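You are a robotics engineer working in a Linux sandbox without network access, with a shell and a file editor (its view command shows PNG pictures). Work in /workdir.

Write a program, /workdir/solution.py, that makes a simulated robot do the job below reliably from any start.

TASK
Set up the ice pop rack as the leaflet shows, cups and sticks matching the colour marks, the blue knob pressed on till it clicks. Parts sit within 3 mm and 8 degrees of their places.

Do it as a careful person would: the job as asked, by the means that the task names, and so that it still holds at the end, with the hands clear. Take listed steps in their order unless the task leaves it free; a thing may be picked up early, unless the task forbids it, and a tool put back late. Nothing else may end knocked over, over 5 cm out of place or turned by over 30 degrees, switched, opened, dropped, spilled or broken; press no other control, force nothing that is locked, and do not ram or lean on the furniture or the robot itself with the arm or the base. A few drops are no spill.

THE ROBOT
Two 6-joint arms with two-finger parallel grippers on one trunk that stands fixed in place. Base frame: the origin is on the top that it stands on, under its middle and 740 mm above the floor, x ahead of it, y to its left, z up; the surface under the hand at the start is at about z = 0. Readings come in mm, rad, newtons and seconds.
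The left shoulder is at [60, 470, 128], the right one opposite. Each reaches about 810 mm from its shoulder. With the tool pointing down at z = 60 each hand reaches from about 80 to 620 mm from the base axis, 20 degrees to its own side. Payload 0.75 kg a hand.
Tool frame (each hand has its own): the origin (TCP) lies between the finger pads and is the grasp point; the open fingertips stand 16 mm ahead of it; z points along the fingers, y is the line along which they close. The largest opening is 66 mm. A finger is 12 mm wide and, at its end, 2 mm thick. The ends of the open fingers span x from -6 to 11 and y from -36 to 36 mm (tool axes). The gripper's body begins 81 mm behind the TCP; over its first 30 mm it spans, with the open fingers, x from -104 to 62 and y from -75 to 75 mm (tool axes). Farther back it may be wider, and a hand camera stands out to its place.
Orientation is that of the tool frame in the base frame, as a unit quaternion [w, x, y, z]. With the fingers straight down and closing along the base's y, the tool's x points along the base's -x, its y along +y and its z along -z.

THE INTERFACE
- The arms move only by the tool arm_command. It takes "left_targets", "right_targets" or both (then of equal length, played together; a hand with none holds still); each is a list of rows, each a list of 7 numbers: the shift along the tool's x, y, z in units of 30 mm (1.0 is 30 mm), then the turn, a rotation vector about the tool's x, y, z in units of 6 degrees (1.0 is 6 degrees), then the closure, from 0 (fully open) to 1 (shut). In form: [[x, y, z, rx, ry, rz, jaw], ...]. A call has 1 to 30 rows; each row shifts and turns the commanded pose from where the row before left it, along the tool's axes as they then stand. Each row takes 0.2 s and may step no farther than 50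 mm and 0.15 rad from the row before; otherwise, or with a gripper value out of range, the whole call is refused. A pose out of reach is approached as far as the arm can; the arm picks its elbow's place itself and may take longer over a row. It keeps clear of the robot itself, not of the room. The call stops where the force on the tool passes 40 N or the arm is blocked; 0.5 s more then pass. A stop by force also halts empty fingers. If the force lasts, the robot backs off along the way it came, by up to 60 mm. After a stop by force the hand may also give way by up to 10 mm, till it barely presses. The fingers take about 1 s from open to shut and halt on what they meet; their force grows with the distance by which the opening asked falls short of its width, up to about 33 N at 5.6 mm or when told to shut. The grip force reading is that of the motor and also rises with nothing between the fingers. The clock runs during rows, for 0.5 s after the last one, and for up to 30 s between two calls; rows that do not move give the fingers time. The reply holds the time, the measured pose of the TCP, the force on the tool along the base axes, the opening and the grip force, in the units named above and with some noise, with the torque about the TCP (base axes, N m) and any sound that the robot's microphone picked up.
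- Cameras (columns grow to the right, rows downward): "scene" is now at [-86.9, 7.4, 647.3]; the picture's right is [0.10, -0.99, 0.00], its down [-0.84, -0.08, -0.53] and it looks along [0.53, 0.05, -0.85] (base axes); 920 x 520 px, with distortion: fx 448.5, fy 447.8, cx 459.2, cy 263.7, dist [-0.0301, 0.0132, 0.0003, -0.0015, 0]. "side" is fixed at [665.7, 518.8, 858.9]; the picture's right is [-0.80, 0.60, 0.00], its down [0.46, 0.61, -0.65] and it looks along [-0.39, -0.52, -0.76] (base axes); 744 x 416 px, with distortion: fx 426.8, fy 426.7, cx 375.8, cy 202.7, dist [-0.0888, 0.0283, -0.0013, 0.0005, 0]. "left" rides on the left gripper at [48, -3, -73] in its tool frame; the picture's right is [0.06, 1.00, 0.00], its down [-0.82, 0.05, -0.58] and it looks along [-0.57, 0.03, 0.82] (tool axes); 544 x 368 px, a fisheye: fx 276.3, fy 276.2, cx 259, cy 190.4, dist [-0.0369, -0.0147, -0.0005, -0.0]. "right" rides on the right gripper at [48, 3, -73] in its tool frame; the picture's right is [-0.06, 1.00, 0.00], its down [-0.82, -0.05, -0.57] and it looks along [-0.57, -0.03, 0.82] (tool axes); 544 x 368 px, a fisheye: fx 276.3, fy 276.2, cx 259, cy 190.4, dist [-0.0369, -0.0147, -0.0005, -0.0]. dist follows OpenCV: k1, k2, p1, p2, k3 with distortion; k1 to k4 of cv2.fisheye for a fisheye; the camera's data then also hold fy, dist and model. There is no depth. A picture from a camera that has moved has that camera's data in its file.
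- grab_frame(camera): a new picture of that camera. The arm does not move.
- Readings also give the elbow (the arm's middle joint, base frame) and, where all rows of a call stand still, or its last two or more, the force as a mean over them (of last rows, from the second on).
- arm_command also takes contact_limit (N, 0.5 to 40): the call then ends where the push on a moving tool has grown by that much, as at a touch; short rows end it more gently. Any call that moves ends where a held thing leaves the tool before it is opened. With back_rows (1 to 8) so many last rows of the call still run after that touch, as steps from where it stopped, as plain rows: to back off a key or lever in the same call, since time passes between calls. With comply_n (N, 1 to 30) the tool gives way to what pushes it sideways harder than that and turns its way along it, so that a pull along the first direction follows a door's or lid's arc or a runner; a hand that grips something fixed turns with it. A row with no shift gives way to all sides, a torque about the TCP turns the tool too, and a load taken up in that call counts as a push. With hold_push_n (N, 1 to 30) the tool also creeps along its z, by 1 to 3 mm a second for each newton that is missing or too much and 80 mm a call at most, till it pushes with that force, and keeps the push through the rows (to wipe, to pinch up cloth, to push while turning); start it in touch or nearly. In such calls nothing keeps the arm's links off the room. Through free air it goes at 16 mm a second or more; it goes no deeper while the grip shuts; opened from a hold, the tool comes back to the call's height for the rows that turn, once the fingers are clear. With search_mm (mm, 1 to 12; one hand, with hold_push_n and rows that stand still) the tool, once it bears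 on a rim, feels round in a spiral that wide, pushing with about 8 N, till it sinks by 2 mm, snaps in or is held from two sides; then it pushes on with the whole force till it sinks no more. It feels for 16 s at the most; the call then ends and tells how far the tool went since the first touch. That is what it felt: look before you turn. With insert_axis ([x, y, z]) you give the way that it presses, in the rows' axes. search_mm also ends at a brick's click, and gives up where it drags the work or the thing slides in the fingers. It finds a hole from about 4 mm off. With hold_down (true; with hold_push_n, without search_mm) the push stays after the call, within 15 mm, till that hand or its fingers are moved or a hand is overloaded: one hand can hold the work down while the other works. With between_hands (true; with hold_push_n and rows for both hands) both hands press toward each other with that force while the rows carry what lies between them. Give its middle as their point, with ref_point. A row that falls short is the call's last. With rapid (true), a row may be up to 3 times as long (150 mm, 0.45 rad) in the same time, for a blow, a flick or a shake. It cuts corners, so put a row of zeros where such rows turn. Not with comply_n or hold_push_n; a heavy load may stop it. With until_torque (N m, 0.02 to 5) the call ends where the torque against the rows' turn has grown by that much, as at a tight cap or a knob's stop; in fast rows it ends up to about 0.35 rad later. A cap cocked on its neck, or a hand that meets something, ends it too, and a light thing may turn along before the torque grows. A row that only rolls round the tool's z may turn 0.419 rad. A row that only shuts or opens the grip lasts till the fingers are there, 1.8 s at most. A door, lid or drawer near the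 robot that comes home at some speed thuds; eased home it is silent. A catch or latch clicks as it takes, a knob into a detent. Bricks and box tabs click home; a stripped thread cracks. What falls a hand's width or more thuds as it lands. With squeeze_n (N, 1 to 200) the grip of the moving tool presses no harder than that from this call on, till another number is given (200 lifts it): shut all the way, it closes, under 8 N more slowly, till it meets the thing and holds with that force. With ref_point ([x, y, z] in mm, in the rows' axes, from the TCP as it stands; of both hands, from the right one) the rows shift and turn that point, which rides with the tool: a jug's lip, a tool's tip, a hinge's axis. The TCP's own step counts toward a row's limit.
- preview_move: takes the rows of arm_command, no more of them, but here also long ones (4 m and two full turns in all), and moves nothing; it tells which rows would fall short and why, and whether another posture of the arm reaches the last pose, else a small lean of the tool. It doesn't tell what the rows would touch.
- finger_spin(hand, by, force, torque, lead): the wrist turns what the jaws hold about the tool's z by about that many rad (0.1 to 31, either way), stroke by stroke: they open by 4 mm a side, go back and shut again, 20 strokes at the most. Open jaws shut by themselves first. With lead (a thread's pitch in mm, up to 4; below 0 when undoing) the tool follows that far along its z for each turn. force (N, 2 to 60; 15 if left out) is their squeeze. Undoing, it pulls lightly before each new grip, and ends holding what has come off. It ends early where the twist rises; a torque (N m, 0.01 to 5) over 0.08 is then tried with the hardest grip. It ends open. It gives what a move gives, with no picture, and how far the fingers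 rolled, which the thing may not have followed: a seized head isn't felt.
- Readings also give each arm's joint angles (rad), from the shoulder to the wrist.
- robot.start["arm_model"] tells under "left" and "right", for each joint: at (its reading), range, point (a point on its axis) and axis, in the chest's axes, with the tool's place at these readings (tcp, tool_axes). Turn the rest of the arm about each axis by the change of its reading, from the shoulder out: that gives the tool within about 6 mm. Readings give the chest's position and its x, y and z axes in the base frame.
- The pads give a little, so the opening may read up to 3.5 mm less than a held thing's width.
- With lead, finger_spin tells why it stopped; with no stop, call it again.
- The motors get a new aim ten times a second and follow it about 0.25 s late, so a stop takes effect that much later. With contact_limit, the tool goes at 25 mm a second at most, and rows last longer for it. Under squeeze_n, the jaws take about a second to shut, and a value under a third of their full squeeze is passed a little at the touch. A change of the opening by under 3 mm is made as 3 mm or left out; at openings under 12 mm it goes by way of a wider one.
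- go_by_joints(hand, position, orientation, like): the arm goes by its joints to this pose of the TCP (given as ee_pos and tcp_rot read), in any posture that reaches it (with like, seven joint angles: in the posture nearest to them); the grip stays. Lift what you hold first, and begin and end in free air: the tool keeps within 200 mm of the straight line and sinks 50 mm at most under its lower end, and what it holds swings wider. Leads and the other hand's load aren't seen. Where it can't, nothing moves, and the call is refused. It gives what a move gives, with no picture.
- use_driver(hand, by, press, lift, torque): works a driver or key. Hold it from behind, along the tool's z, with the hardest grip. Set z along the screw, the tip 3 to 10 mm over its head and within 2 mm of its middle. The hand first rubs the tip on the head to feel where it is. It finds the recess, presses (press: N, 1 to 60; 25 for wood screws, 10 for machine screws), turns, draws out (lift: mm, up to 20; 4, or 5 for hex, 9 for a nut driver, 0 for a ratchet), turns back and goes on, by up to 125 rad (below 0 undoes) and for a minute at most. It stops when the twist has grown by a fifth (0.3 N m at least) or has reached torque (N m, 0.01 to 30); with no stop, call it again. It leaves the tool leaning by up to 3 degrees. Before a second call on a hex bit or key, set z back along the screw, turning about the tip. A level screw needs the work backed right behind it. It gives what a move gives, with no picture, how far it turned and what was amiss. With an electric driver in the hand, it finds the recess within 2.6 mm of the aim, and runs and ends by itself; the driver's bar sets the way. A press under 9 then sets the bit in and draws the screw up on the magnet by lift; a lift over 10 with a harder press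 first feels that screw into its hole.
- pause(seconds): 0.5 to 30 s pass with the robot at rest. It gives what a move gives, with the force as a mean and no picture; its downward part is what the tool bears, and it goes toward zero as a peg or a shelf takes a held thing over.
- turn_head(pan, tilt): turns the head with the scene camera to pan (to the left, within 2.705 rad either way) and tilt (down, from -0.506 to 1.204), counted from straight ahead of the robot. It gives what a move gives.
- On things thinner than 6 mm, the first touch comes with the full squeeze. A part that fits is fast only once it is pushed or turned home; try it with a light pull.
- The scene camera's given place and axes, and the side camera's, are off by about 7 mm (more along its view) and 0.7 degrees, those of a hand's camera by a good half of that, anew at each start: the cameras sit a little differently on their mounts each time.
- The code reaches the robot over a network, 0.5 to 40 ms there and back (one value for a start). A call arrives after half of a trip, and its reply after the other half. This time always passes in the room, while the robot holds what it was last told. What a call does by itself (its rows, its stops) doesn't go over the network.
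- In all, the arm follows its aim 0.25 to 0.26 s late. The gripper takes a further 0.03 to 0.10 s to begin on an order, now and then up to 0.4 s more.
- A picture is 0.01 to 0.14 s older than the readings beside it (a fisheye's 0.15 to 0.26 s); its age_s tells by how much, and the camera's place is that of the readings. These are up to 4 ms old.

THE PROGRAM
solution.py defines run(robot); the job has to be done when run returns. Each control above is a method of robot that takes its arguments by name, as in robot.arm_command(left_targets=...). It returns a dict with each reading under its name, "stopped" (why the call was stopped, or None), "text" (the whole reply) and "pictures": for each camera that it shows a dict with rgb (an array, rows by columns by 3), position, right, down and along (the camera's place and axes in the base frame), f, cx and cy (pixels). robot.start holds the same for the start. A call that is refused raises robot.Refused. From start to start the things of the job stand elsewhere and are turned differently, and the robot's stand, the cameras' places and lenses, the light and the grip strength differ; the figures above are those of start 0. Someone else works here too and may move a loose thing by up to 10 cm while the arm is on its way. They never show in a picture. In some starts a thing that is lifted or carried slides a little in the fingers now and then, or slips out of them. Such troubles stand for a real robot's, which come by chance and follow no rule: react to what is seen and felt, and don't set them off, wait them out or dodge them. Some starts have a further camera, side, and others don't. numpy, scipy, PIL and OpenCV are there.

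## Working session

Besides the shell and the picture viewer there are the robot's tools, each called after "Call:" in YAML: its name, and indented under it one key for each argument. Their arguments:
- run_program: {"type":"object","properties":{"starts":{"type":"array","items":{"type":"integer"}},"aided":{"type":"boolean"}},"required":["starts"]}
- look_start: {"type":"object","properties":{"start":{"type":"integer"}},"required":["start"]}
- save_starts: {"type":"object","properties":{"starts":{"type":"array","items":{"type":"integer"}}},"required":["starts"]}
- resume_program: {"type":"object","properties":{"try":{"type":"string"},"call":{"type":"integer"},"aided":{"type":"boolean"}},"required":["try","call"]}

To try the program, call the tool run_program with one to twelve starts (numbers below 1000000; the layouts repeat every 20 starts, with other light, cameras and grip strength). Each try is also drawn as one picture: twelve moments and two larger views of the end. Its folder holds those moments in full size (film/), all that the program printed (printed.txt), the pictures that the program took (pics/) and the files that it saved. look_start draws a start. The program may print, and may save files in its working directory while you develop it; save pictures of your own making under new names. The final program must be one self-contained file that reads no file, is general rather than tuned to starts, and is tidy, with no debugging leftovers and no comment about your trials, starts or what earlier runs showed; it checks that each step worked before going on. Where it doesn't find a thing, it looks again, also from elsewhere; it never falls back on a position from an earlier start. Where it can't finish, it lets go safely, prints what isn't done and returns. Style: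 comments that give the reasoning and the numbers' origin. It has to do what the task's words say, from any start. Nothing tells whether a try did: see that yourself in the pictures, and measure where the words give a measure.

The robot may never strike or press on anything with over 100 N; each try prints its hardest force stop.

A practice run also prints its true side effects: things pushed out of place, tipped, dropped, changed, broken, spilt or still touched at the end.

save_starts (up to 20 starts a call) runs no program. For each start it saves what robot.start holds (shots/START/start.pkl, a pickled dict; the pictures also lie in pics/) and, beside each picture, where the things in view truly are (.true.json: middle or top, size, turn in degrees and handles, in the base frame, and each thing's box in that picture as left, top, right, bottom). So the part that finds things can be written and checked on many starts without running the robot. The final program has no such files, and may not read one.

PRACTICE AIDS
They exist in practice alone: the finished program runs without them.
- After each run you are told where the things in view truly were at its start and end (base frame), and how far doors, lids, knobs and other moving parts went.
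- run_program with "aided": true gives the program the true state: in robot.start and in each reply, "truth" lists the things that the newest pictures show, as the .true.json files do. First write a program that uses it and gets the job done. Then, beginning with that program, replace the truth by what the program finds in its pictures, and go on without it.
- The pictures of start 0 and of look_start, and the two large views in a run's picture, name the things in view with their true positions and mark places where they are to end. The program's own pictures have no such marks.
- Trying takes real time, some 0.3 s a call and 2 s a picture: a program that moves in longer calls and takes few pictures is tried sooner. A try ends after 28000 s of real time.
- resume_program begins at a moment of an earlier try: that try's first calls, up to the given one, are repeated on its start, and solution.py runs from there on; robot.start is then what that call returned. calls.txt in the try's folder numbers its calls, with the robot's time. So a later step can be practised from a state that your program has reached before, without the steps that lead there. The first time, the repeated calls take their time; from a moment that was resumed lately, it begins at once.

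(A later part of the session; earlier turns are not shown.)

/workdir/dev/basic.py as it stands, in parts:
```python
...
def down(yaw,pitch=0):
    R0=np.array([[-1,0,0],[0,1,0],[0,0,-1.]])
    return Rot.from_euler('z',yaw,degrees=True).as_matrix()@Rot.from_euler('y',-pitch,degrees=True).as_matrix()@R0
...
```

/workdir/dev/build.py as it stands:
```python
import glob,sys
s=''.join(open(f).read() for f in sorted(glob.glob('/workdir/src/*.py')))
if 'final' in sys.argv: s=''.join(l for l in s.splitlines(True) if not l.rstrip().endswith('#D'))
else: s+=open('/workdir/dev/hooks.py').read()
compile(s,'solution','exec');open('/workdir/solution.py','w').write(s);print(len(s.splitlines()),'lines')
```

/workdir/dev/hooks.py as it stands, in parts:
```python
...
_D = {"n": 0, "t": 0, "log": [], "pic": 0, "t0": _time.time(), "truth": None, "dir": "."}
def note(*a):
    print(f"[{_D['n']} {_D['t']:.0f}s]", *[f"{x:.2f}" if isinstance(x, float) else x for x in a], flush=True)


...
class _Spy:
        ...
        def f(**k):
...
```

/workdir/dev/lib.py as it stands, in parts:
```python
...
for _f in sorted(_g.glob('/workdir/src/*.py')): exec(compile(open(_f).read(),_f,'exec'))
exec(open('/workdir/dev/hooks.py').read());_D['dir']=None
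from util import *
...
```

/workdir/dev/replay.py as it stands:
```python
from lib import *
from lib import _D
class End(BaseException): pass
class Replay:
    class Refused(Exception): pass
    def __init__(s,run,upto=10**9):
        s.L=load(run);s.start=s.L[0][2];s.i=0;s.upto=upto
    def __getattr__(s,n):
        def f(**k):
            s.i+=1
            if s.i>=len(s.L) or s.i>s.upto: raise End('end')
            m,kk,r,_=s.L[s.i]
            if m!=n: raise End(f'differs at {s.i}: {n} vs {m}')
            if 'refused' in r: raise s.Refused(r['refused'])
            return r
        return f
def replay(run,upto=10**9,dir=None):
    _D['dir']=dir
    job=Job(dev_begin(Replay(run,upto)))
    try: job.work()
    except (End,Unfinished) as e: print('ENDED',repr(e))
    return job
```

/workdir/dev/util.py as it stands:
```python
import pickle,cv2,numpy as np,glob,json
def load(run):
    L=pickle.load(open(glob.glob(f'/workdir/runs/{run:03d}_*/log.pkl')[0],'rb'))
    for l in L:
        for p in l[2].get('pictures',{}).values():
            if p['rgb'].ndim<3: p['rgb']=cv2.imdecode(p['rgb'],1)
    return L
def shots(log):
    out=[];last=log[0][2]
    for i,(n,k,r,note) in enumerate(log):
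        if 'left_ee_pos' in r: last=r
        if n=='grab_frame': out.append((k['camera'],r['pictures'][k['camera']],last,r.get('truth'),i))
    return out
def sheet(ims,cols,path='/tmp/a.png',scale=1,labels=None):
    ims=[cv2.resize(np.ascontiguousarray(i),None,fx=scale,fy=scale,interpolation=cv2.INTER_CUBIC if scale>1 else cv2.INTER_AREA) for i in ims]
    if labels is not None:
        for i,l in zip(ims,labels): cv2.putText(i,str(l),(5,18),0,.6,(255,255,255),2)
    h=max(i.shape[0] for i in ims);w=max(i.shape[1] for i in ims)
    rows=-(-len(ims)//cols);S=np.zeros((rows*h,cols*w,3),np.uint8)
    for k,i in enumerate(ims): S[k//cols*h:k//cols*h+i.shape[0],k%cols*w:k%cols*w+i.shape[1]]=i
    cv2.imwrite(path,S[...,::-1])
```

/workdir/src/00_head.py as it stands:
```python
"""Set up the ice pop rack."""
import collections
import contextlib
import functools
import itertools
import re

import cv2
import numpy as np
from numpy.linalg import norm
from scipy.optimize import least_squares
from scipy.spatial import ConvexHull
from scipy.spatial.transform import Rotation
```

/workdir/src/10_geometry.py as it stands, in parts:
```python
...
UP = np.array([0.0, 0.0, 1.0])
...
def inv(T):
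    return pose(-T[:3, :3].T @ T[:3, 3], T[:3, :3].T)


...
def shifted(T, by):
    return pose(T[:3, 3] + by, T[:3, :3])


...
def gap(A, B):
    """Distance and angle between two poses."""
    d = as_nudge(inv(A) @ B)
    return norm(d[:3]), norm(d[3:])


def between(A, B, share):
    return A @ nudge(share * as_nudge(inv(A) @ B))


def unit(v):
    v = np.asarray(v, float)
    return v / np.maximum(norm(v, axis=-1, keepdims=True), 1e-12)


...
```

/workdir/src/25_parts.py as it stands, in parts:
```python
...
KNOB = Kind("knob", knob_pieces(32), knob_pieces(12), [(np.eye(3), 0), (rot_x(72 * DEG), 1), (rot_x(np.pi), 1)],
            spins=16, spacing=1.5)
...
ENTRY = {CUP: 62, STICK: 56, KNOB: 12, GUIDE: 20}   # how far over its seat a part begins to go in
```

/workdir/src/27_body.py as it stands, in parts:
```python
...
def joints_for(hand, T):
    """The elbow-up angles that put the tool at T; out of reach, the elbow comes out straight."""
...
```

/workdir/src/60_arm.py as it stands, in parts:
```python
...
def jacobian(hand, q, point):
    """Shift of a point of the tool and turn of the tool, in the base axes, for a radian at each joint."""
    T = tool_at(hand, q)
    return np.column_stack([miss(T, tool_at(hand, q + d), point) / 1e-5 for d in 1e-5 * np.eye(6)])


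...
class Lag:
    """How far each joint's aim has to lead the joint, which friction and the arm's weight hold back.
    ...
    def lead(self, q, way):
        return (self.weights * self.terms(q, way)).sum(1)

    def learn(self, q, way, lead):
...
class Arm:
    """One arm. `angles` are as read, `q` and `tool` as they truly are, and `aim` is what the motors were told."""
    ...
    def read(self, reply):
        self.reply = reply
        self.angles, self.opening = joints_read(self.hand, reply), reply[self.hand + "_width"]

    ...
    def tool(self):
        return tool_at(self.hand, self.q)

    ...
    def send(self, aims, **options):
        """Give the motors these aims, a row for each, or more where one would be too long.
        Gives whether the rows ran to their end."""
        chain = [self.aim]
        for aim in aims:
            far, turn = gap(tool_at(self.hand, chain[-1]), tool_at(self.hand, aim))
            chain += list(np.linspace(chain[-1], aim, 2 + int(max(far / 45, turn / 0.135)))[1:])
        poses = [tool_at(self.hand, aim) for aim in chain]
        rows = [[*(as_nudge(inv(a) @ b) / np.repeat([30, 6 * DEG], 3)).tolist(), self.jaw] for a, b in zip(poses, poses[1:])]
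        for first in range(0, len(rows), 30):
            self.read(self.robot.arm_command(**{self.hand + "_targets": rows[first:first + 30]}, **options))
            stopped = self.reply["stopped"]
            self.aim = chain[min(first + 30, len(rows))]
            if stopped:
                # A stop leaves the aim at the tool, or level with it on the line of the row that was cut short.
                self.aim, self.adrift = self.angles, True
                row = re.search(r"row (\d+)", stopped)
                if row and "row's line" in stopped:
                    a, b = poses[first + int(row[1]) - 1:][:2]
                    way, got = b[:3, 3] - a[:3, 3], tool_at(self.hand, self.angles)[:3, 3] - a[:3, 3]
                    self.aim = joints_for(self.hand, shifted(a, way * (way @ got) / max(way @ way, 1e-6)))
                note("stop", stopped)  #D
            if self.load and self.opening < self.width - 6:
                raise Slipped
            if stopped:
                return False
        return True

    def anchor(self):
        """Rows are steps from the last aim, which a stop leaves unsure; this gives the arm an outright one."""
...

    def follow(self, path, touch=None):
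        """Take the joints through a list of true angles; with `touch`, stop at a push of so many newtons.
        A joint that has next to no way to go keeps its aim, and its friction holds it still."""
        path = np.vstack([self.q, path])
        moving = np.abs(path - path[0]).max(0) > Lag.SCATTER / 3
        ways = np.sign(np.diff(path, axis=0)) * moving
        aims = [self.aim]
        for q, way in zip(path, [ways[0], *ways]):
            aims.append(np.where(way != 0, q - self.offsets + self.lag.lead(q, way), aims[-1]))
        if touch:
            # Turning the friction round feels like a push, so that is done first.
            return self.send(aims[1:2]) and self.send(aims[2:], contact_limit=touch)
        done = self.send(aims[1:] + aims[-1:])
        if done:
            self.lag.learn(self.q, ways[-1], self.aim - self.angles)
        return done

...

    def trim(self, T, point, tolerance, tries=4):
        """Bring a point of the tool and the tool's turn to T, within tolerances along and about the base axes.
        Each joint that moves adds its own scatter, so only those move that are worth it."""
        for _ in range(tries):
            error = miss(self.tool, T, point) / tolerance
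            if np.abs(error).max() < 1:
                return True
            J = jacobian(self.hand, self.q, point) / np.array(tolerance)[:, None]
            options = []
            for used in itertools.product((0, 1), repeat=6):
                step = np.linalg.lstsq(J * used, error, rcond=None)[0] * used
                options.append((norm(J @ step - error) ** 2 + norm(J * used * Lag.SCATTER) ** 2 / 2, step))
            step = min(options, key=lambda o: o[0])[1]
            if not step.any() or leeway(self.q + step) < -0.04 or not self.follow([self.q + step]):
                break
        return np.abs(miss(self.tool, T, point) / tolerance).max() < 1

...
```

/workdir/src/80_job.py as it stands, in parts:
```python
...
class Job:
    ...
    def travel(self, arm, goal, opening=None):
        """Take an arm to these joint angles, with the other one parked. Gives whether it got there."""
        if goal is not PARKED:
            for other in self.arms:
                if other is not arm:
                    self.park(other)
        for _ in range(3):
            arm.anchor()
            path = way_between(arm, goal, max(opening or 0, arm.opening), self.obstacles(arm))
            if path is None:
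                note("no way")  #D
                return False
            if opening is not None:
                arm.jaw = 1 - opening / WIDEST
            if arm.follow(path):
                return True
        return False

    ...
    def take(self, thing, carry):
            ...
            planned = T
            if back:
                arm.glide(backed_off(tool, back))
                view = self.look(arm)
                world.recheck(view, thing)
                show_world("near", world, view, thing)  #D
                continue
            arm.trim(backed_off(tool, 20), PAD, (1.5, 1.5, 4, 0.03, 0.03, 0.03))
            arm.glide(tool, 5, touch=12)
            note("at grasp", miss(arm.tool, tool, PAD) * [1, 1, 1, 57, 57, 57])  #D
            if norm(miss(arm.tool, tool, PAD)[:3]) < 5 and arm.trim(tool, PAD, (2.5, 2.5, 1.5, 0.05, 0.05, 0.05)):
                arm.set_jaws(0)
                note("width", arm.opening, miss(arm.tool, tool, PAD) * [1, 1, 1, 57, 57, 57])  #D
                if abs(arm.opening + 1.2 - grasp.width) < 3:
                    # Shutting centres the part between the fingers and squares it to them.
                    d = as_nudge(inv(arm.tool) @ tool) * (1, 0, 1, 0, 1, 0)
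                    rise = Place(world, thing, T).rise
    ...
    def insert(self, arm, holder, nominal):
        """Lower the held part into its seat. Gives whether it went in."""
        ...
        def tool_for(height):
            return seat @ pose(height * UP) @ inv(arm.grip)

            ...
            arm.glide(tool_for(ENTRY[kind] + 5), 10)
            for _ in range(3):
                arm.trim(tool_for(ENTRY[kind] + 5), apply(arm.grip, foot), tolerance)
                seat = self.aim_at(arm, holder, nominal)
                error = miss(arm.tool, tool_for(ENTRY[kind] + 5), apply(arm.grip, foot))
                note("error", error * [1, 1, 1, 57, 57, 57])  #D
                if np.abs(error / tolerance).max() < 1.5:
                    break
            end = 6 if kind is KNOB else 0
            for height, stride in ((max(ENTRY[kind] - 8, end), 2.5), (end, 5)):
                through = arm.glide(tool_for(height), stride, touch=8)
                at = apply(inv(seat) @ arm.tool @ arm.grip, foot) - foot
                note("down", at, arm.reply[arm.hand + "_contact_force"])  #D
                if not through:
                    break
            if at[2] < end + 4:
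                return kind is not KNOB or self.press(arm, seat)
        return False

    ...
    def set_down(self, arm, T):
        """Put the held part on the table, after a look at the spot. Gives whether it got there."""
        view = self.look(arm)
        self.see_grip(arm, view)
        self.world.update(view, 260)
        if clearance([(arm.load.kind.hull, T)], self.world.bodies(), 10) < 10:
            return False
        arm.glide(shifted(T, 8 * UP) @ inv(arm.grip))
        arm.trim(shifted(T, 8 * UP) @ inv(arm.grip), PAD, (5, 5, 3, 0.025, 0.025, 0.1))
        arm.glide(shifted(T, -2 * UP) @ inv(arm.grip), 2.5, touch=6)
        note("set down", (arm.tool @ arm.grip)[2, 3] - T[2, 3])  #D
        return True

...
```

Call:
run_program:
  starts: [1]
  aided: true

```text
start 1: the program ran to its end; ended at 124 s after 61 calls; force stops 0; side effects: ip cup0 is still touched; picture: runs/008_start1/film.png
truly, at the start (base frame, mm): red ice pop cup middle [209.0, 390.0, 37.0], turned 65.0 degrees; red ice pop stick middle [247.0, -370.0, 48.0], turned -123.0 degrees; yellow ice pop cup middle [124.0, 175.0, 37.0], turned 30.0 degrees; yellow ice pop stick middle [478.0, -230.0, 48.0], turned -102.0 degrees; green ice pop cup middle [305.0, 396.0, 37.0], turned -47.0 degrees; green ice pop stick middle [303.0, -283.0, 48.0], turned -123.0 degrees; yellow ice pop cup middle [169.0, 261.0, 37.0], turned 73.0 degrees; yellow ice pop stick middle [275.0, -326.0, 48.0], turned -123.0 degrees; green ice pop cup middle [129.0, 78.0, 37.0], turned -172.0 degrees; green ice pop stick middle [457.0, -331.0, 48.0], turned -102.0 degrees; red ice pop cup middle [486.0, 11.0, 37.0], turned -59.0 degrees; red ice pop stick middle [468.0, -280.0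, 48.0], turned -102.0 degrees; stick guide middle [237.0, -54.0, 18.0], turned -98.0 degrees; lock knob middle [111.0, 2.0, 13.0], turned 6.0 degrees; cup rest middle [385.0, 255.0, 33.0], turned -90.0 degrees; cup rest middle [270.0, 255.0, 33.0], turned -90.0 degrees
truly, at the end (base frame, mm): red ice pop cup middle [379.0, 59.0, 60.0], turned 90.0 degrees; red ice pop stick middle [247.0, -370.0, 48.0], turned -123.0 degrees; yellow ice pop cup middle [124.0, 175.0, 37.0], turned 30.0 degrees; yellow ice pop stick middle [478.0, -230.0, 48.0], turned -102.0 degrees; green ice pop cup middle [305.0, 396.0, 37.0], turned -47.0 degrees; green ice pop stick middle [303.0, -283.0, 48.0], turned -123.0 degrees; yellow ice pop cup middle [169.0, 261.0, 37.0], turned 73.0 degrees; yellow ice pop stick middle [275.0, -326.0, 48.0], turned -123.0 degrees; green ice pop cup middle [129.0, 78.0, 37.0], turned -172.0 degrees; green ice pop stick middle [457.0, -331.0, 48.0], turned -102.0 degrees; red ice pop cup middle [486.0, 11.0, 37.0], turned -59.0 degrees; red ice pop stick middle [468.0, -280.0, 48.0], turned -102.0 degrees; stick guide middle [237.0, -54.0, 18.0], turned -98.0 degrees; lock knob middle [111.0, 2.0, 13.0], turned 6.0 degrees; wooden rest middle [237.0, -54.0, 7.0], turned -98.0 degrees; cup rest middle [385.0, 255.0, 33.0], turned -90.0 degrees
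een off by [-2.23 -4.37  0.78 -1.05 -0.03  0.93]
[23 74s] near [208.67 388.08  36.77] tilt 1 true off [-0.33 -1.92 -0.23] 0
[23 74s] seen off by [ 0.35 -0.06  0.02 -0.26 -0.16  0.28]
[25 77s] at grasp [ 0.   -0.29 -0.21  0.1  -0.    0.03]
[26 78s] width 50.70 [ 0.1  -0.39  0.19  0.1  -0.    0.03]
[29 85s] grip [ 0.38  0.05 -0.3   0.05  1.01  0.17] 0.68 0.69
[29 85s] holder [0.33 0.3  1.35 0.19 0.   0.05] 0.79
[31 88s] grip [ 0.03 -0.03 -0.05 -0.04  0.04 -0.02] 0.67 0.67
[31 88s] holder [ 0.16  0.07  1.58  0.02 -0.1   0.18] 0.74
[31 88s] error [ 0.23  0.03  2.77 -0.38  0.04 -0.18]
[33 90s] down [-0.19  0.05 53.54] [16.0, -22.0, 4.5]
[35 94s] down [ 0.01 -0.82  4.06] [1.8, -3.3, 6.3]
[37 96s] grip [-0.01  0.02  0.02 -0.3   0.05 -0.1 ] 0.70 0.70
[37 96s] holder [ 0.34  0.15  1.77  0.08 -0.04  0.18] 0.75
[37 96s] error [0.32 0.3  2.38 0.28 0.4  0.01]
[39 99s] stop stopped in row 3 (left hand): the force on the tool changed by as much as was asked; the commanded pose now lies on the row's line, as far along as the tool got
[39 99s] down [-1.05 -0.02 60.74] [-10.4, 14.9, -7.7]
[43 102s] grip [-0.11  0.    0.14 -0.1  -0.43 -0.03] 0.69 0.69
[43 102s] holder [ 0.02  0.6  -0.1   0.26  0.09  0.11] 0.73
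[43 102s] error [-0.03  0.01 -4.42  0.56 -0.17 -0.02]
[45 105s] down [-1.07  0.08 54.63] [5.3, -6.0, 5.8]
[47 107s] stop stopped in row 3 (left hand): the force on the tool changed by as much as was asked; the commanded pose now lies on the row's line, as far along as the tool got
[47 107s] down [-1.33  0.33 50.62] [2.3, -3.3, -0.6]
[50 109s] grip [ 0.12  0.   -0.17  0.11  0.38  0.04] 0.67 0.67
[50 109s] holder [ 0.5   0.13  1.66  0.1  -0.01  0.07] 0.76
[50 109s] error [ 0.44 -0.97  1.08 -0.71 -0.29  0.15]
[52 112s] stop stopped in row 3 (left hand): the force on the tool changed by as much as was asked; the commanded pose now lies on the row's line, as far along as the tool got
[52 112s] down [-1.28  0.78 57.03] [14.6, -18.5, 5.3]
[57 116s] grip [-0.03 -0.    0.07  0.03  0.03  0.04] 0.69 0.69
[57 116s] holder [ 0.64  0.18  1.06  0.04 -0.04  0.1 ] 0.74
[57 116s] error [ 0.35 -0.06 -1.47  0.09 -0.44  0.04]
[59 119s] down [-1.04  1.29 56.33] [16.6, -21.1, 4.6]
[61 124s] stop stopped in row 12 (left hand): the force on the tool changed by as much as was asked; the commanded pose now lies on the row's line, as far along as the tool got
[61 124s] down [-1.35  0.77 12.19] [-7.8, 10.1, -6.5]
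Not finished: the red cup doesn't go in.
[61 124s] real 123.97 cpu 27.36 pictures 15
```

```bash
cd /workdir && cat > /tmp/t.py <<'EOF'
import sys;sys.path.insert(0,'/workdir/dev')
from replay import *
import lib
from lib import _D
os_=lib.Arm.send
def send(s,aims,**o):
    a0=s.angles;r=os_(s,aims,**o)
    print(_D['n'],s.hand[0],'dq',(1000*(s.angles-a0)).round(0),'lead',(1000*(s.aim-s.angles)).round(1),'F',s.reply[s.hand+'_contact_force'],o,'q2 %.2f'%s.angles[2])
    return r
lib.Arm.send=send
lib.note=lambda *a:None
job=replay(8)
print(job.arms[0].lag.weights*1000)
EOF
python /tmp/t.py
```

```text
2 l dq [ 904. -897. 1077.   -8. -188.  903.] lead [  5.7 -19.3   3.9   0.   -5.8   7.4] F [8.5, -1.5, 6.2] {} q2 2.09
4 r dq [-883. -715.  826.   -5. -116. -881.] lead [  2.7 -18.2   1.2  -2.   -2.2   1.3] F [7.0, 0.6, 3.5] {} q2 2.09
6 l dq [-806.  915. -902. -113. -151.  768.] lead [ -0.8  -6.5 -13.1  -4.6  -5.3   7.2] F [-10.5, 12.7, -6.8] {} q2 1.19
8 l dq [ -300.    59.  -101.   190.   122. -1700.] lead [ -3.1  -5.5 -11.    2.1  -3.5  -0.1] F [-6.9, 16.8, -7.1] {} q2 1.09
10 l dq [ 302.  -50.  214. -546. -531. 1850.] lead [  1.  -43.3   5.3  -1.9 -14.2   1.6] F [12.2, -13.0, 3.7] {} q2 1.30
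12 l dq [ 800. -929.  788.  516.  559. -894.] lead [  3.2 -14.6   3.5  -1.1   1.5  -1.4] F [8.6, -0.4, 5.3] {} q2 2.09
13 r dq [ 642.  668. -554.  145. -228. -934.] lead [  2.6   0.9 -15.5   3.4  -4.1  -5.9] F [-9.8, -8.5, -3.8] {} q2 1.54
15 r dq [ 363.   -7.   15. -210.   47. 1779.] lead [  0.4 -36.8  -1.5  -0.8   5.3   4. ] F [7.5, 11.0, 1.0] {} q2 1.56
17 r dq [ -362.    34.    86.   625.  -388. -1973.] lead [-2.5 -3.2 -1.   4.8 -6.2 -2. ] F [-1.3, -0.5, 5.2] {} q2 1.64
19 r dq [-625. -697.  447. -566.  545. 1171.] lead [ -4.1 -22.3   2.1  -2.   -0.2  -1.8] F [8.8, 0.6, 1.9] {} q2 2.09
20 l dq [-511.  -22.  330.    7. -301. 1515.] lead [-0.9 -9.9  0.3 -0.3 -5.3  3.7] F [9.4, -3.5, 3.9] {} q2 2.42
22 l dq [   3.   38.   90.  -20. -124.   -9.] lead [ 1.1  6.5  0.7 -3.2 -6.  -2.3] F [0.4, 0.2, 6.8] {} q2 2.51
24 l dq [-0. -0.  2.  0. -1. -0.] lead [ 1.8  6.8 -0.2 -3.2 -5.   3.6] F [0.6, -0.6, 6.2] {} q2 2.51
25 l dq [  6.  38.  53.  -7. -96.   6.] lead [-1.7  8.3  1.2 -1.5 -7.1 -1.3] F [-1.1, -1.7, 7.4] {'contact_limit': 12} q2 2.57
26 l dq [ 0.  0.  1.  0. -2.  0.] lead [-2.   8.  -0.2 -1.5 -5.5 -1.5] F [1.2, -0.5, 11.6] {} q2 2.57
27 l dq [ -2. -63. -83.  -1. 144.  -1.] lead [ -0.   -8.3 -16.   -0.9   3.8  -4. ] F [1.7, -1.8, -7.2] {} q2 2.48
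28 l dq [ -413.  1277. -1887.    17.   617.  -847.] lead [ -2.4 -14.9   4.8  -0.9 -11.8  -5.9] F [-14.7, 22.7, -11.0] {} q2 0.60
30 l dq [  -0.  -67.  272.   -6. -220.  -11.] lead [  4.4 -45.3  -1.9  -6.7  -2.7   2.8] F [16.0, -21.5, 6.1] {} q2 0.87
32 l dq [-0. -0. -0. -2.  0. -0.] lead [  3.6 -44.8   0.4  -3.6  -4.9   4.7] F [13.3, -18.6, 3.5] {} q2 0.87
33 l dq [  2.  -4.  43.  -2. -40.  11.] lead [  4.  -49.8   7.   -6.3 -10.9  -0.2] F [16.0, -22.0, 4.5] {'contact_limit': 8} q2 0.91
34 l dq [ 1.  0. -0. -2.  0.  2.] lead [  2.5 -45.1   0.6  -4.3  -4.8  -2.8] F [14.2, -19.5, 4.0] {} q2 0.91
35 l dq [   2.    1.  164.   -5. -176.   -5.] lead [ 1.3 -5.6  0.5  0.3 -5.8 -0.8] F [1.8, -3.3, 6.3] {'contact_limit': 8} q2 1.08
36 l dq [  -2.   -9. -187.    4.  198.   -1.] lead [ -1.7  -5.6 -24.9   1.1  12.5  -2.7] F [-12.0, 15.0, -6.8] {} q2 0.89
38 l dq [-0. -1.  8. -2. -7.  3.] lead [  3.4  -7.5 -11.1  -3.2   5.7   1.3] F [5.4, -8.0, 5.9] {} q2 0.90
39 l dq [ 1.  4. -1. -1.  3.  1.] lead [  4.1  -8.1  13.6  -3.5 -21.1   1.7] F [-10.4, 14.9, -7.7] {'contact_limit': 8} q2 0.90
40 l dq [  0.  11. -92.  -2.  80.  -4.] lead [  4.5 -10.3  37.2  -1.7 -43.6   0.2] F [-14.6, 19.1, -8.4] {} q2 0.80
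41 l dq [  0.  -2.  16.  -0. -14.  -0.] lead [  6.   -8.7  44.   -1.6 -44.1   7.3] F [3.0, -5.9, 6.1] {} q2 0.82
42 l dq [  4.   2.  26.  -3. -20.   6.] lead [  3.  -10.8  46.3   1.4 -49.3   3.5] F [3.4, -5.3, 7.0] {} q2 0.85
44 l dq [ 0. -1.  9.  2. -6.  0.] lead [ -1.6  -8.2  31.5  -1.4 -37.2  -1. ] F [4.1, -3.8, 4.7] {} q2 0.86
45 l dq [ -2.   0.  48.  -1. -44.  -6.] lead [ -4.   -6.5  37.9   7.5 -43.4   2.1] F [5.3, -6.0, 5.8] {'contact_limit': 8} q2 0.90
46 l dq [-1. -0.  5.  1.  2.  5.] lead [ -0.9 -44.3  36.5  -1.  -44.9  -0.2] F [-1.2, 1.5, -6.8] {} q2 0.91
47 l dq [  1.  -3.  13.  -1. -17.   0.] lead [ -1.9 -42.2  73.7   1.6 -78.2   0.4] F [2.3, -3.3, -0.6] {'contact_limit': 8} q2 0.92
48 l dq [  -3.   19. -105.    7.   93.   -0.] lead [ -1.3 -18.7  54.2   0.1 -60.4  -3.6] F [-12.9, 17.6, -7.5] {} q2 0.82
49 l dq [  0.  -3.  20.   0. -21.  -0.] lead [ -1.4 -53.2  59.5  -0.4 -58.1  -5.3] F [17.4, -21.6, 6.1] {} q2 0.84
51 l dq [ 0. -3.  4. -4. -2. -3.] lead [  4.  -48.7  50.4  -1.2 -52.6  -2.1] F [7.8, -10.2, -0.3] {} q2 0.84
52 l dq [ -0.   0.  30.   2. -28.  -1.] lead [   5.   -60.6  106.    -4.3 -103.7   -2.2] F [14.6, -18.5, 5.3] {'contact_limit': 8} q2 0.87
53 l dq [  1.  -1. -53.  -4.  41.   2.] lead [  4.2 -60.9  84.3  -2.  -83.4   4.5] F [0.1, -1.5, -7.1] {} q2 0.82
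54 l dq [ 2. -7.  6. -2. -3.  2.] lead [  3.7 -60.2  94.3  -0.5 -87.4   2.3] F [15.8, -22.9, 7.0] {} q2 0.82
55 l dq [  0.  -3.  18.  -0. -15.   0.] lead [  3.3 -57.6  92.2  -0.4 -85.5   2.2] F [16.8, -22.5, 5.6] {} q2 0.84
56 l dq [ 1.  2.  8. -2. -6.  1.] lead [  2.2 -12.1  84.1   2.  -79.5   1.4] F [1.5, -3.4, 6.0] {} q2 0.85
58 l dq [-0. -2.  2. -2.  2. -1.] lead [ -1.  -55.8  85.8   2.9 -83.7  -3.5] F [15.3, -18.4, 4.1] {} q2 0.85
59 l dq [ -1.  -8.  57.   6. -49.  -2.] lead [ -3.2 -55.5  91.7   4.  -92.1  -4.3] F [16.6, -21.1, 4.6] {'contact_limit': 8} q2 0.91
60 l dq [-1. -5.  4.  2. -1. -1.] lead [ -0.3 -52.5  83.8  -1.5 -81.4   5.4] F [16.0, -20.2, 4.8] {} q2 0.91
61 l dq [  -1.   -4.  159.   -0. -167.    1.] lead [-0.5 -5.1  8.6  1.4 -0.9  8.7] F [-7.8, 10.1, -6.5] {'contact_limit': 8} q2 1.07
ENDED Unfinished("the red cup doesn't go in")
[[  1.23   0.     2.67   0.  ]
 [  2.59 -36.55   8.07  13.39]
 [ 87.83  -6.9    3.88   0.86]
 [ -1.14   1.66   1.82  -0.03]
 [-80.77 -19.49   1.3    0.67]
 [  0.08   0.     4.22   0.  ]]
```

```bash
cd /workdir && ls runs/008_start1/ && python - <<'EOF'
import sys;sys.path.insert(0,'/workdir/dev')
from util import *
fs=sorted(glob.glob('/workdir/runs/008_start1/v00[23]*.jpg'))[:4]
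sheet([cv2.imread(f)[...,::-1] for f in fs],2,scale=0.75,labels=[f.split('/')[-1] for f in fs])
EOF
```

```text
calls.txt
film
film.png
log.pkl
pics
printed.txt
solution.py
v0011_cal.jpg
v0018_cal.jpg
v0018_survey.jpg
v0021_hover.jpg
v0023_near.jpg
v0029_aim.jpg
v0031_aim.jpg
v0037_aim.jpg
v0043_aim.jpg
v0050_aim.jpg
v0057_aim.jpg
```

View /tmp/a.png

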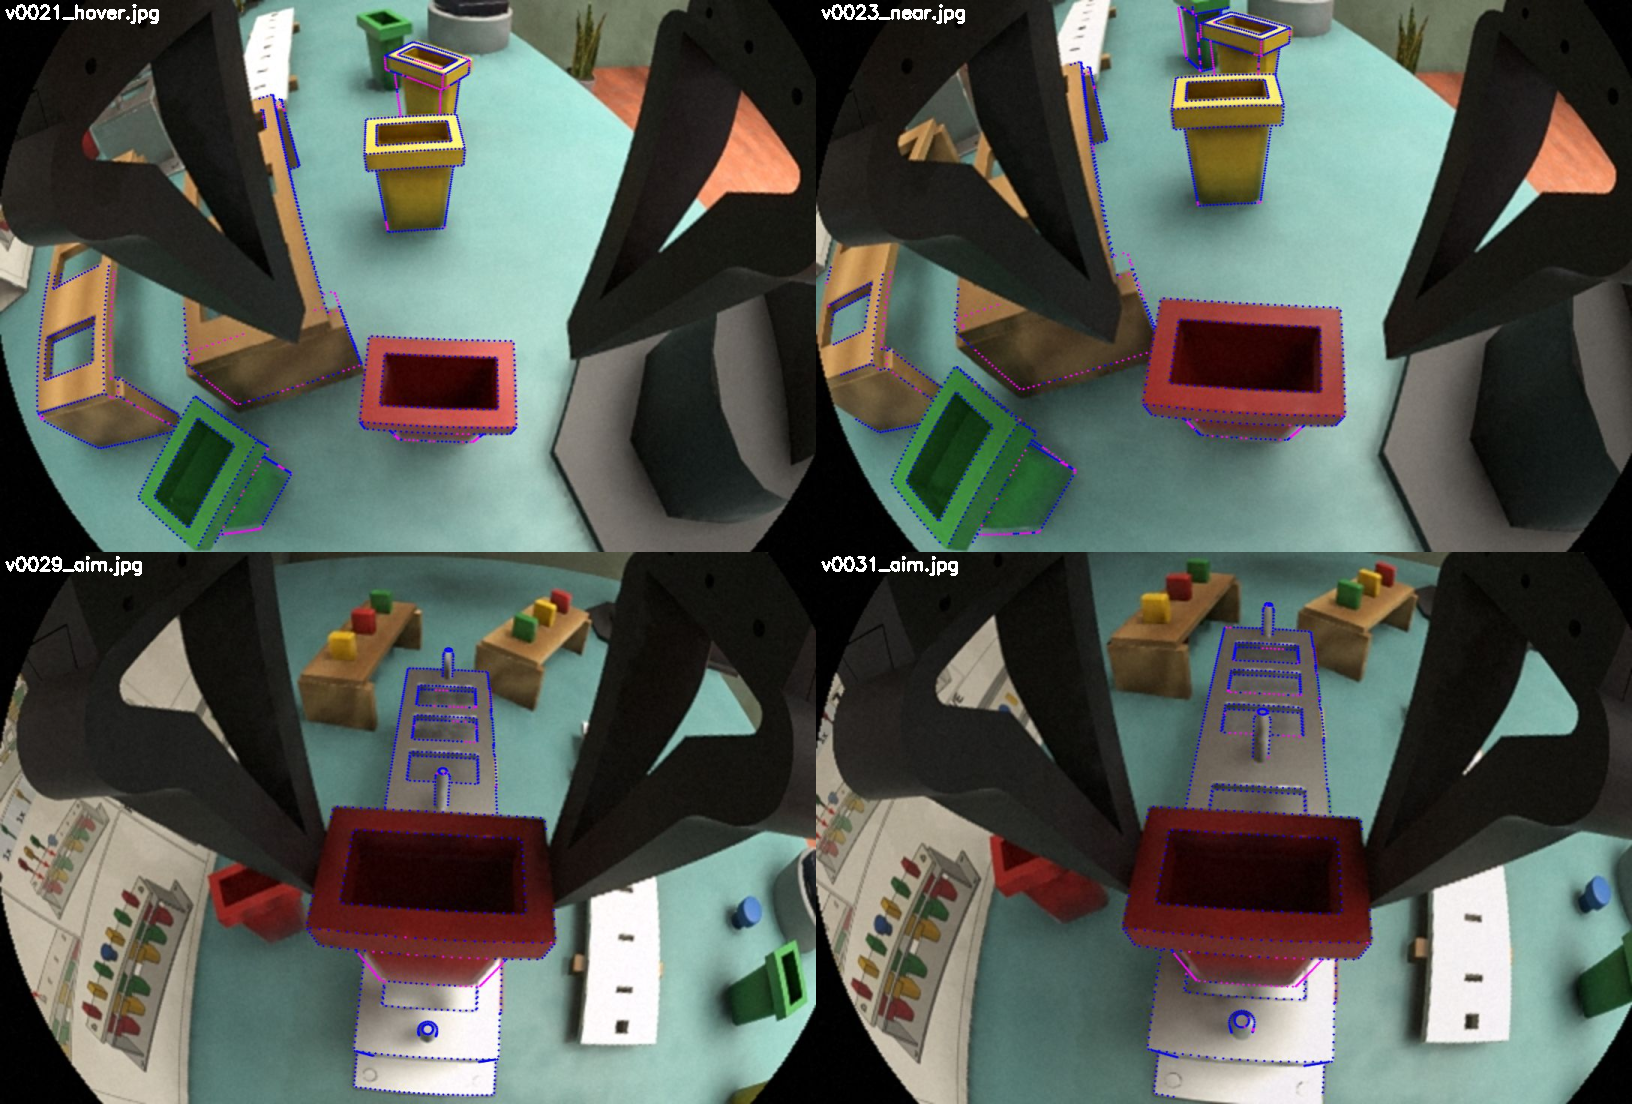

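```bash
cd /workdir && cat > /tmp/t.py <<'EOF'
import sys;sys.path.insert(0,'/workdir/dev')
from replay import *
import lib
from lib import _D
os_=lib.Arm.send
D=[]
def send(s,aims,**o):
    a0=s.angles;r=os_(s,aims,**o)
    J=jacobian(s.hand,s.angles,(0,0,0));J[:3]/=1000
    tau=J.T@np.r_[s.reply[s.hand+'_contact_force'],s.reply[s.hand+'_torque']]
    if _D['n']<39:
        print(_D['n'],s.hand[0],'lead',(1000*(s.aim-s.angles)).round(1),'tau',tau);D.append((s.hand,1000*(s.aim-s.angles),tau))
    return r
lib.Arm.send=send
lib.note=lambda *a:None
job=replay(8)
for h in ('left','right'):
  L=np.array([d[1] for d in D if d[0]==h]);T=np.array([d[2] for d in D if d[0]==h])
  for j in range(6):
    p=np.polyfit(L[:,j],T[:,j],1);print(h,j,p*[1000,1],np.std(T[:,j]-np.polyval(p,L[:,j])),np.std(T[:,j]))
EOF
python /tmp/t.py; sed -n 1,12p runs/008_start1/calls.txt | cut -c1-200; python - <<'EOF'
import sys;sys.path.insert(0,'/workdir/dev')
from util import *
L=load(8);print(L[39][2]['text']);print(L[39][1]);print(L[38][2]['text'])
EOF
```

```text
2 l lead [  5.7 -19.3   3.9   0.   -5.8   7.4] tau [-0.25  0.01 -3.09 -0.36 -1.34 -0.02]
4 r lead [  2.7 -18.2   1.2  -2.   -2.2   1.3] tau [ 0.12  0.13 -2.25  0.14 -1.28 -0.  ]
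6 l lead [ -0.8  -6.5 -13.1  -4.6  -5.3   7.2] tau [ 0.2   2.38  5.57  0.29  3.67 -0.06]
8 l lead [ -3.1  -5.5 -11.    2.1  -3.5  -0.1] tau [0.83 1.77 5.06 0.07 3.31 0.03]
10 l lead [  1.  -43.3   5.3  -1.9 -14.2   1.6] tau [ 1.25 -0.6  -4.61 -0.35 -3.26  0.01]
12 l lead [  3.2 -14.6   3.5  -1.1   1.5  -1.4] tau [-0.19 -0.4  -3.44 -0.08 -1.98  0.05]
13 r lead [  2.6   0.9 -15.5   3.4  -4.1  -5.9] tau [ 0.    0.98  4.41 -0.39  3.   -0.01]
15 r lead [  0.4 -36.8  -1.5  -0.8   5.3   4. ] tau [ 0.07  0.18 -3.62 -0.03 -2.99 -0.01]
17 r lead [-2.5 -3.2 -1.   4.8 -6.2 -2. ] tau [ 0.5  -2.12 -1.21  0.38  0.43 -0.02]
19 r lead [ -4.1 -22.3   2.1  -2.   -0.2  -1.8] tau [ 0.15  0.18 -2.55  0.17 -2.1  -0.04]
20 l lead [-0.9 -9.9  0.3 -0.3 -5.3  3.7] tau [ 0.25 -0.3  -3.55  0.3  -1.65 -0.05]
22 l lead [ 1.1  6.5  0.7 -3.2 -6.  -2.3] tau [ 0.02 -0.82 -1.61  0.16  0.31  0.05]
24 l lead [ 1.8  6.8 -0.2 -3.2 -5.   3.6] tau [-0.01 -0.77 -1.66 -0.03  0.15 -0.02]
25 l lead [-1.7  8.3  1.2 -1.5 -7.1 -1.3] tau [-0.35 -0.93 -1.59 -0.25  0.35  0.02]
26 l lead [-2.   8.  -0.2 -1.5 -5.5 -1.5] tau [ 0.06 -1.56 -3.03  0.02  0.23 -0.03]
27 l lead [ -0.   -8.3 -16.   -0.9   3.8  -4. ] tau [-0.17  0.89  1.02 -0.07 -0.78  0.03]
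28 l lead [ -2.4 -14.9   4.8  -0.9 -11.8  -5.9] tau [1.14 3.56 6.06 0.26 5.05 0.06]
30 l lead [  4.4 -45.3  -1.9  -6.7  -2.7   2.8] tau [-0.26 -2.16 -6.29  0.08 -5.    0.01]
32 l lead [  3.6 -44.8   0.4  -3.6  -4.9   4.7] tau [-0.4  -0.86 -4.77 -0.02 -4.18 -0.03]
33 l lead [  4.  -49.8   7.   -6.3 -10.9  -0.2] tau [-0.38 -1.62 -6.22 -0.02 -5.1  -0.04]
34 l lead [  2.5 -45.1   0.6  -4.3  -4.8  -2.8] tau [-0.32 -1.37 -5.46 -0.02 -4.46 -0.05]
35 l lead [ 1.3 -5.6  0.5  0.3 -5.8 -0.8] tau [-0.33 -3.08 -2.42 -0.01 -0.4   0.03]
36 l lead [ -1.7  -5.6 -24.9   1.1  12.5  -2.7] tau [-0.19  2.74  5.23 -0.18  3.53  0.02]
38 l lead [  3.4  -7.5 -11.1  -3.2   5.7   1.3] tau [-0.29 -2.55 -3.24  0.01 -1.62 -0.02]
ENDED Unfinished("the red cup doesn't go in")
left 0 [-102.94    0.14] 0.4173139548863396 0.49190741588782455
left 1 [17.9  -0.02] 1.7291578701454253 1.7640099359669366
left 2 [-289.24   -2.24] 3.1753816372894166 3.973135895097326
left 3 [-16.38  -0.04] 0.1796516450831613 0.183613107017502
left 4 [80.22 -0.38] 2.9015027889107303 2.9419583460753405
left 5 [-6.42  0.  ] 0.029148338925994235 0.03704768203134454
right 0 [-35.97   0.16] 0.14111612857169714 0.17203399801766633
right 1 [-16.97  -0.4 ] 1.0173982453280113 1.0433225162110848
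right 2 [-410.99   -2.25] 1.0024275153592124 2.832319153034668
right 3 [-7.2   0.06] 0.2571131731919767 0.257933690435373
right 4 [-411.68   -1.2 ] 1.3625269754435296 2.119757400560169
right 5 [ 0.32 -0.02] 0.012221570127293902 0.012268849132370852
1 0.9 s go_by_joints
2 4.6 s arm_command
3 5.4 s go_by_joints
4 8.7 s arm_command
5 8.7 s grab_frame
6 21.0 s arm_command
7 21.1 s grab_frame
8 25.7 s arm_command
9 25.7 s grab_frame
10 30.5 s arm_command
11 30.5 s grab_frame
12 38.1 s arm_command
time_s: 98.7
left_ee_pos: [381.0, 54.9, 150.8]
left_tcp_rot: [0.003, 0.719, 0.695, 0.011]
left_contact_force: [-10.4, 14.9, -7.7]
left_torque: [-0.34, -0.18, 0.0]
left_width: 50.7
left_finger_force: 32.4
left_joint angles: [0.922, 0.628, 0.0, 0.892, -0.023, 1.618, -0.684]
left_elbow: [196.1, 291.0, 335.9]
right_ee_pos: [253.0, -469.7, 228.1]
right_tcp_rot: [0.013, 0.013, 1.0, -0.005]
right_contact_force: [-1.1, -0.2, -0.3]
right_torque: [0.01, 0.02, 0.01]
right_width: 34.1
right_finger_force: 0.1
right_joint angles: [0.012, -0.569, 0.0, 2.091, -0.009, 1.595, 0.037]
right_elbow: [-52.1, -470.9, 413.0]
left joints allow a turn about the tool's z of: [2.269, -3.665]
chest position: [-0.1, 0.1, 127.9]
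chest axes: [[1.0, 0.0, 0.0], [0.0, 1.0, 0.0], [0.0, 0.0, 1.0]]
head pan, tilt: [0.007, 1.025]
stopped in row 3 (left hand): the force on the tool changed by as much as was asked; the commanded pose now lies on the row's line, as far along as the tool got
{'left_targets': [[-7.063544170999118e-05, 0.003968618912927014, 0.07093443140883551, 0.01356549328306334, 0.009167352262488994, 0.0012746683026197488, 1.0], [-0.0001384183725984182, 0.004063858498218072, 0.0709322899307485, 0.013573892404762233, 0.009164086984112937, 0.001261338708831706, 1.0], [-0.0002061268430812409, 0.004159295816064438, 0.07092984487141507, 0.013582092508889951, 0.009160893845152967, 0.0012481751325517955, 1.0], [-0.00027376239733503855, 0.004254924635428855, 0.0709270982443049, 0.01359009916767255, 0.009157770691181384, 0.001235167752163009, 1.0], [-0.00034132653427244956, 0.004350739057870593, 0.07092405192439723, 0.013597917576670662, 0.009154715467491364, 0.001222307302330195, 1.0]], 'contact_limit': 8}
time_s: 97.5
left_ee_pos: [381.0, 54.5, 152.7]
left_tcp_rot: [0.006, 0.719, 0.695, 0.011]
left_contact_force: [5.4, -8.0, 5.9]
left_torque: [0.3, 0.12, 0.03]
left_width: 50.7
left_finger_force: 33.2
left_joint angles: [0.922, 0.625, 0.0, 0.892, -0.024, 1.616, -0.684]
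left_elbow: [194.9, 292.0, 336.0]
right_ee_pos: [253.0, -469.7, 228.1]
right_tcp_rot: [0.013, 0.013, 1.0, -0.005]
right_contact_force: [4.0, 0.0, -0.5]
right_torque: [0.06, -0.07, 0.02]
right_width: 34.1
right_finger_force: 0.0
right_joint angles: [0.012, -0.569, 0.0, 2.091, -0.009, 1.595, 0.037]
right_elbow: [-52.1, -470.9, 413.0]
left joints allow a turn about the tool's z of: [2.269, -3.665]
chest position: [-0.1, 0.1, 127.9]
chest axes: [[1.0, 0.0, 0.0], [0.0, 1.0, 0.0], [0.0, 0.0, 1.0]]
head pan, tilt: [0.007, 1.025]
```

```bash
cd /workdir && python - <<'EOF'
p='src/60_arm.py';s=open(p).read()
a=s.index("            if stopped:\n                # A stop leaves");b=s.index("            if self.load and self.opening")
s=s[:a]+'''            if stopped:
                note("stop", stopped)  #D
                self.aim, self.adrift = self.angles, True
'''+s[b:]
a=s.index("    def follow(");b=s.index("    def trim(")
s=s[:a]+'''    def aim_for(self, q, way, held):
        """The aim that takes each joint to q going that way. One with no way keeps its aim, and its friction holds it."""
        return np.where(way != 0, q - self.offsets + self.lag.lead(q, way), held)

    def follow(self, path):
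        """Take the joints through a list of true angles."""
        self.anchor()
        path = np.vstack([self.q, path])
        ways = np.sign(np.diff(path, axis=0)) * (np.abs(path - path[0]).max(0) > Lag.SCATTER / 3)
        aims = [self.aim]
        for q, way in zip(path, [ways[0], *ways]):
            aims.append(self.aim_for(q, way, aims[-1]))
        done = self.send(aims[1:] + aims[-1:])
        if done:
            self.lag.learn(self.q, ways[-1], self.aim - self.angles)
        return done

    def glide(self, T, stride=15.0):
        """Move the tool straight to T, by `stride` mm a row."""
        far, turn = gap(self.tool, T)
        shares = np.linspace(0, 1, 2 + int(max(far / stride, turn / 0.06)))[1:]
        path = [joints_for(self.hand, between(self.tool, T, s)) for s in shares]
        return min(map(leeway, path)) > -0.04 and self.follow(path)

    def feel(self, T, stride, push=7.0):
        """Move the tool straight down to T, `stride` mm a call, till something holds it back. Gives whether it got there.
        The robot's own stop at a touch is of no use here: each joint that turns round changes the force read by
        up to 25 N. Only its upward part stays steady on the way down."""
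        self.anchor()
        start, q, along, calm = self.tool, self.q, 0.0, np.inf
        far, way = gap(start, T)[0], unit(T[:3, 3] - start[:3, 3])
        while (got := (self.tool[:3, 3] - start[:3, 3]) @ way) < far - 0.5:
            lift = self.reply[self.hand + "_contact_force"][2]
            if along:
                calm = min(calm, max(lift, 4))
            note("feel", along, got, far, self.reply[self.hand + "_contact_force"])  #D
            if along > got + 9 or along and lift > calm + push:
                return False
            along += np.clip(far - got, 1, stride)
            goal = joints_for(self.hand, shifted(between(start, T, min(along / far, 1)), max(along - far, 0) * way))
            ways = np.sign(goal - q) * (np.abs(goal - q) > Lag.SCATTER / 5)
            if not self.send([self.aim_for(q + share * (goal - q), ways, self.aim) for share in (0.5, 1)]):
                return False
            q = np.where(ways != 0, goal, q)
        return True

'''+s[b:]
open(p,'w').write(s)
p='src/80_job.py';s=open(p).read()
s=s.replace("arm.glide(tool, 5, touch=12)","arm.feel(tool, 7)")
s=s.replace("""((max(ENTRY[kind] - 8, end), 2.5), (end, 5)):
                through = arm.glide(tool_for(height), stride, touch=8)""","""((max(ENTRY[kind] - 8, end + 2), 4), (end + 8, 12), (end, 4)):
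                through = at[2] < height + 1 or arm.feel(tool_for(height), stride)""")
s=s.replace("            end = 6 if kind is KNOB else 0\n","            end, at = 6 if kind is KNOB else 0, ENTRY[kind] * UP + 5\n")
s=s.replace("arm.glide(shifted(T, -2 * UP) @ inv(arm.grip), 2.5, touch=6)","arm.feel(shifted(T, -4 * UP) @ inv(arm.grip), 3, 4)")
s=s.replace("""            arm.anchor()
            path =""","""            path =""")
open(p,'w').write(s)
p='src/00_head.py';s=open(p).read();s=s.replace("import re\n","");open(p,'w').write(s)
EOF
python dev/build.py
```

```text
1834 lines
```

Call:
run_program:
  starts: [1]
  aided: true

```text
start 1: the program ran to its end; ended at 578 s after 324 calls; force stops 0; side effects: none; picture: runs/009_start1/film.png
truly, at the start (base frame, mm): red ice pop cup middle [209.0, 390.0, 37.0], turned 65.0 degrees; red ice pop stick middle [247.0, -370.0, 48.0], turned -123.0 degrees; yellow ice pop cup middle [124.0, 175.0, 37.0], turned 30.0 degrees; yellow ice pop stick middle [478.0, -230.0, 48.0], turned -102.0 degrees; green ice pop cup middle [305.0, 396.0, 37.0], turned -47.0 degrees; green ice pop stick middle [303.0, -283.0, 48.0], turned -123.0 degrees; yellow ice pop cup middle [169.0, 261.0, 37.0], turned 73.0 degrees; yellow ice pop stick middle [275.0, -326.0, 48.0], turned -123.0 degrees; green ice pop cup middle [129.0, 78.0, 37.0], turned -172.0 degrees; green ice pop stick middle [457.0, -331.0, 48.0], turned -102.0 degrees; red ice pop cup middle [486.0, 11.0, 37.0], turned -59.0 degrees; red ice pop stick middle [468.0, -280.0, 48.0], turned -102.0 degrees; stick guide middle [237.0, -54.0, 18.0], turned -98.0 degrees; lock knob middle [111.0, 2.0, 13.0], turned 6.0 degrees; cup rest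 middle [385.0, 255.0, 33.0], turned -90.0 degrees; cup rest middle [270.0, 255.0, 33.0], turned -90.0 degrees
truly, at the end (base frame, mm): red ice pop cup middle [380.0, 58.0, 49.0], turned 90.0 degrees; red ice pop stick middle [247.0, -370.0, 48.0], turned -123.0 degrees; yellow ice pop cup middle [381.0, -83.0, 49.0], turned -90.0 degrees; yellow ice pop stick middle [478.0, -230.0, 48.0], turned -102.0 degrees; green ice pop cup middle [380.0, -18.0, 49.0], turned -89.0 degrees; green ice pop stick middle [303.0, -283.0, 48.0], turned -123.0 degrees; yellow ice pop cup middle [380.0, 19.0, 49.0], turned 90.0 degrees; yellow ice pop stick middle [275.0, -326.0, 48.0], turned -123.0 degrees; green ice pop cup middle [380.0, -121.0, 49.0], turned 90.0 degrees; green ice pop stick middle [457.0, -331.0, 48.0], turned -102.0 degrees; red ice pop cup middle [380.0, -158.0, 49.0], turned -90.0 degrees; red ice pop stick middle [468.0, -280.0, 48.0], turned -102.0 degrees; stick guide middle [380.0, -50.0, 90.0], turned -90.0 degrees; lock knob middle [111.0, 2.0, 13.0], turned 6.0 degrees; cup rest middle [385.0, 255.0, 33.0], turned -90.0 degrees; stick rest middle [275.0, -326.0, 31.0], turned -123.0 degrees
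406s] seen off by [-0.08  0.38  1.13  0.43  0.02 -0.16]
[261 408s] near [234.4  -60.27  19.67] tilt 1 true off [-2.6  -6.27  1.67] 0
[261 408s] seen off by [-0.17  4.19  0.23 -0.74 -0.66 -0.08]
[262 409s] feel 0.00 0.00 18.58 [5.6, 16.1, -1.7]
[263 410s] feel 7.00 6.91 18.58 [0.6, 2.3, 4.8]
[264 411s] feel 14.00 13.49 18.58 [0.0, 2.8, 5.2]
[265 412s] at grasp [ 1.06 -0.32  0.18  0.02  0.02 -0.06]
[266 414s] width 55.60 [ 0.77  0.08  0.78  0.01  0.02 -0.06]
[269 420s] grip [-4.75 -0.08 -0.14  0.3   0.8   0.09] 0.59 0.80
[269 420s] holder [0. 0. 0. 0. 0. 0.] 0.00
[271 422s] grip [ 0.04  0.   -0.02 -0.   -0.01 -0.01] 0.79 0.79
[271 422s] holder [0. 0. 0. 0. 0. 0.] 0.00
[271 422s] error [-0.33 -0.04  0.05  0.23  0.11 -0.2 ]
[271 422s] feel 0.00 0.00 12.96 [16.5, 22.2, 2.6]
[272 423s] feel 4.00 1.81 12.96 [15.2, 20.7, 2.1]
[273 424s] feel 8.00 5.30 12.96 [15.0, 20.7, 1.5]
[274 425s] down [ 0.04  0.81 11.76] [2.3, 4.0, 4.4]
[274 425s] feel 0.00 0.00 3.84 [2.3, 4.0, 4.4]
[275 426s] down [-0.08  0.1   8.46] [2.6, 2.5, 3.6]
[275 426s] feel 0.00 0.00 8.46 [2.6, 2.5, 3.6]
[276 426s] feel 4.00 4.51 8.46 [2.9, 2.3, 4.4]
[277 427s] feel 7.94 6.01 8.46 [1.9, 2.2, 9.3]
[278 428s] feel 10.39 6.24 8.46 [8.5, 10.5, 16.3]
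[278 428s] down [-0.6  -0.45  2.23] [8.5, 10.5, 16.3]
[281 432s] holder [ 0.66 -0.16  0.07  0.11 -0.08 -0.31] 0.74
[281 432s] check the guide [-1.4  -1.23  5.93 -1.81 -0.38 -0.32] 0.60
[283 439s] survey lost ['the red cup', 'the yellow cup', 'the yellow cup', 'the green cup']
[287 449s] hunt lost ['the red cup', 'the yellow cup', 'the yellow cup', 'the green cup']
[291 462s] hunt lost ['the red cup', 'the yellow cup', 'the yellow cup', 'the green cup']
[294 472s] hunt lost ['the red cup', 'the yellow cup', 'the yellow cup']
[297 481s] hunt lost ['the red cup', 'the yellow cup', 'the yellow cup']
[300 489s] hunt lost ['the red cup', 'the yellow cup', 'the yellow cup']
[304 506s] hunt lost ['the red cup', 'the yellow cup', 'the yellow cup']
[308 526s] hunt lost ['the red cup', 'the yellow cup', 'the yellow cup']
[311 535s] hunt lost ['the red cup', 'the yellow cup', 'the yellow cup']
[314 545s] hunt lost ['the red cup', 'the yellow cup', 'the yellow cup']
[318 559s] hunt lost ['the red cup', 'the yellow cup', 'the yellow cup']
[320 564s] hunt lost ['the red cup', 'the yellow cup', 'the yellow cup']
[324 578s] hunt lost ['the red cup', 'the yellow cup', 'the yellow cup']
Not finished: the red cup is not to be found.
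[324 578s] real 503.78 cpu 63.92 pictures 65
```

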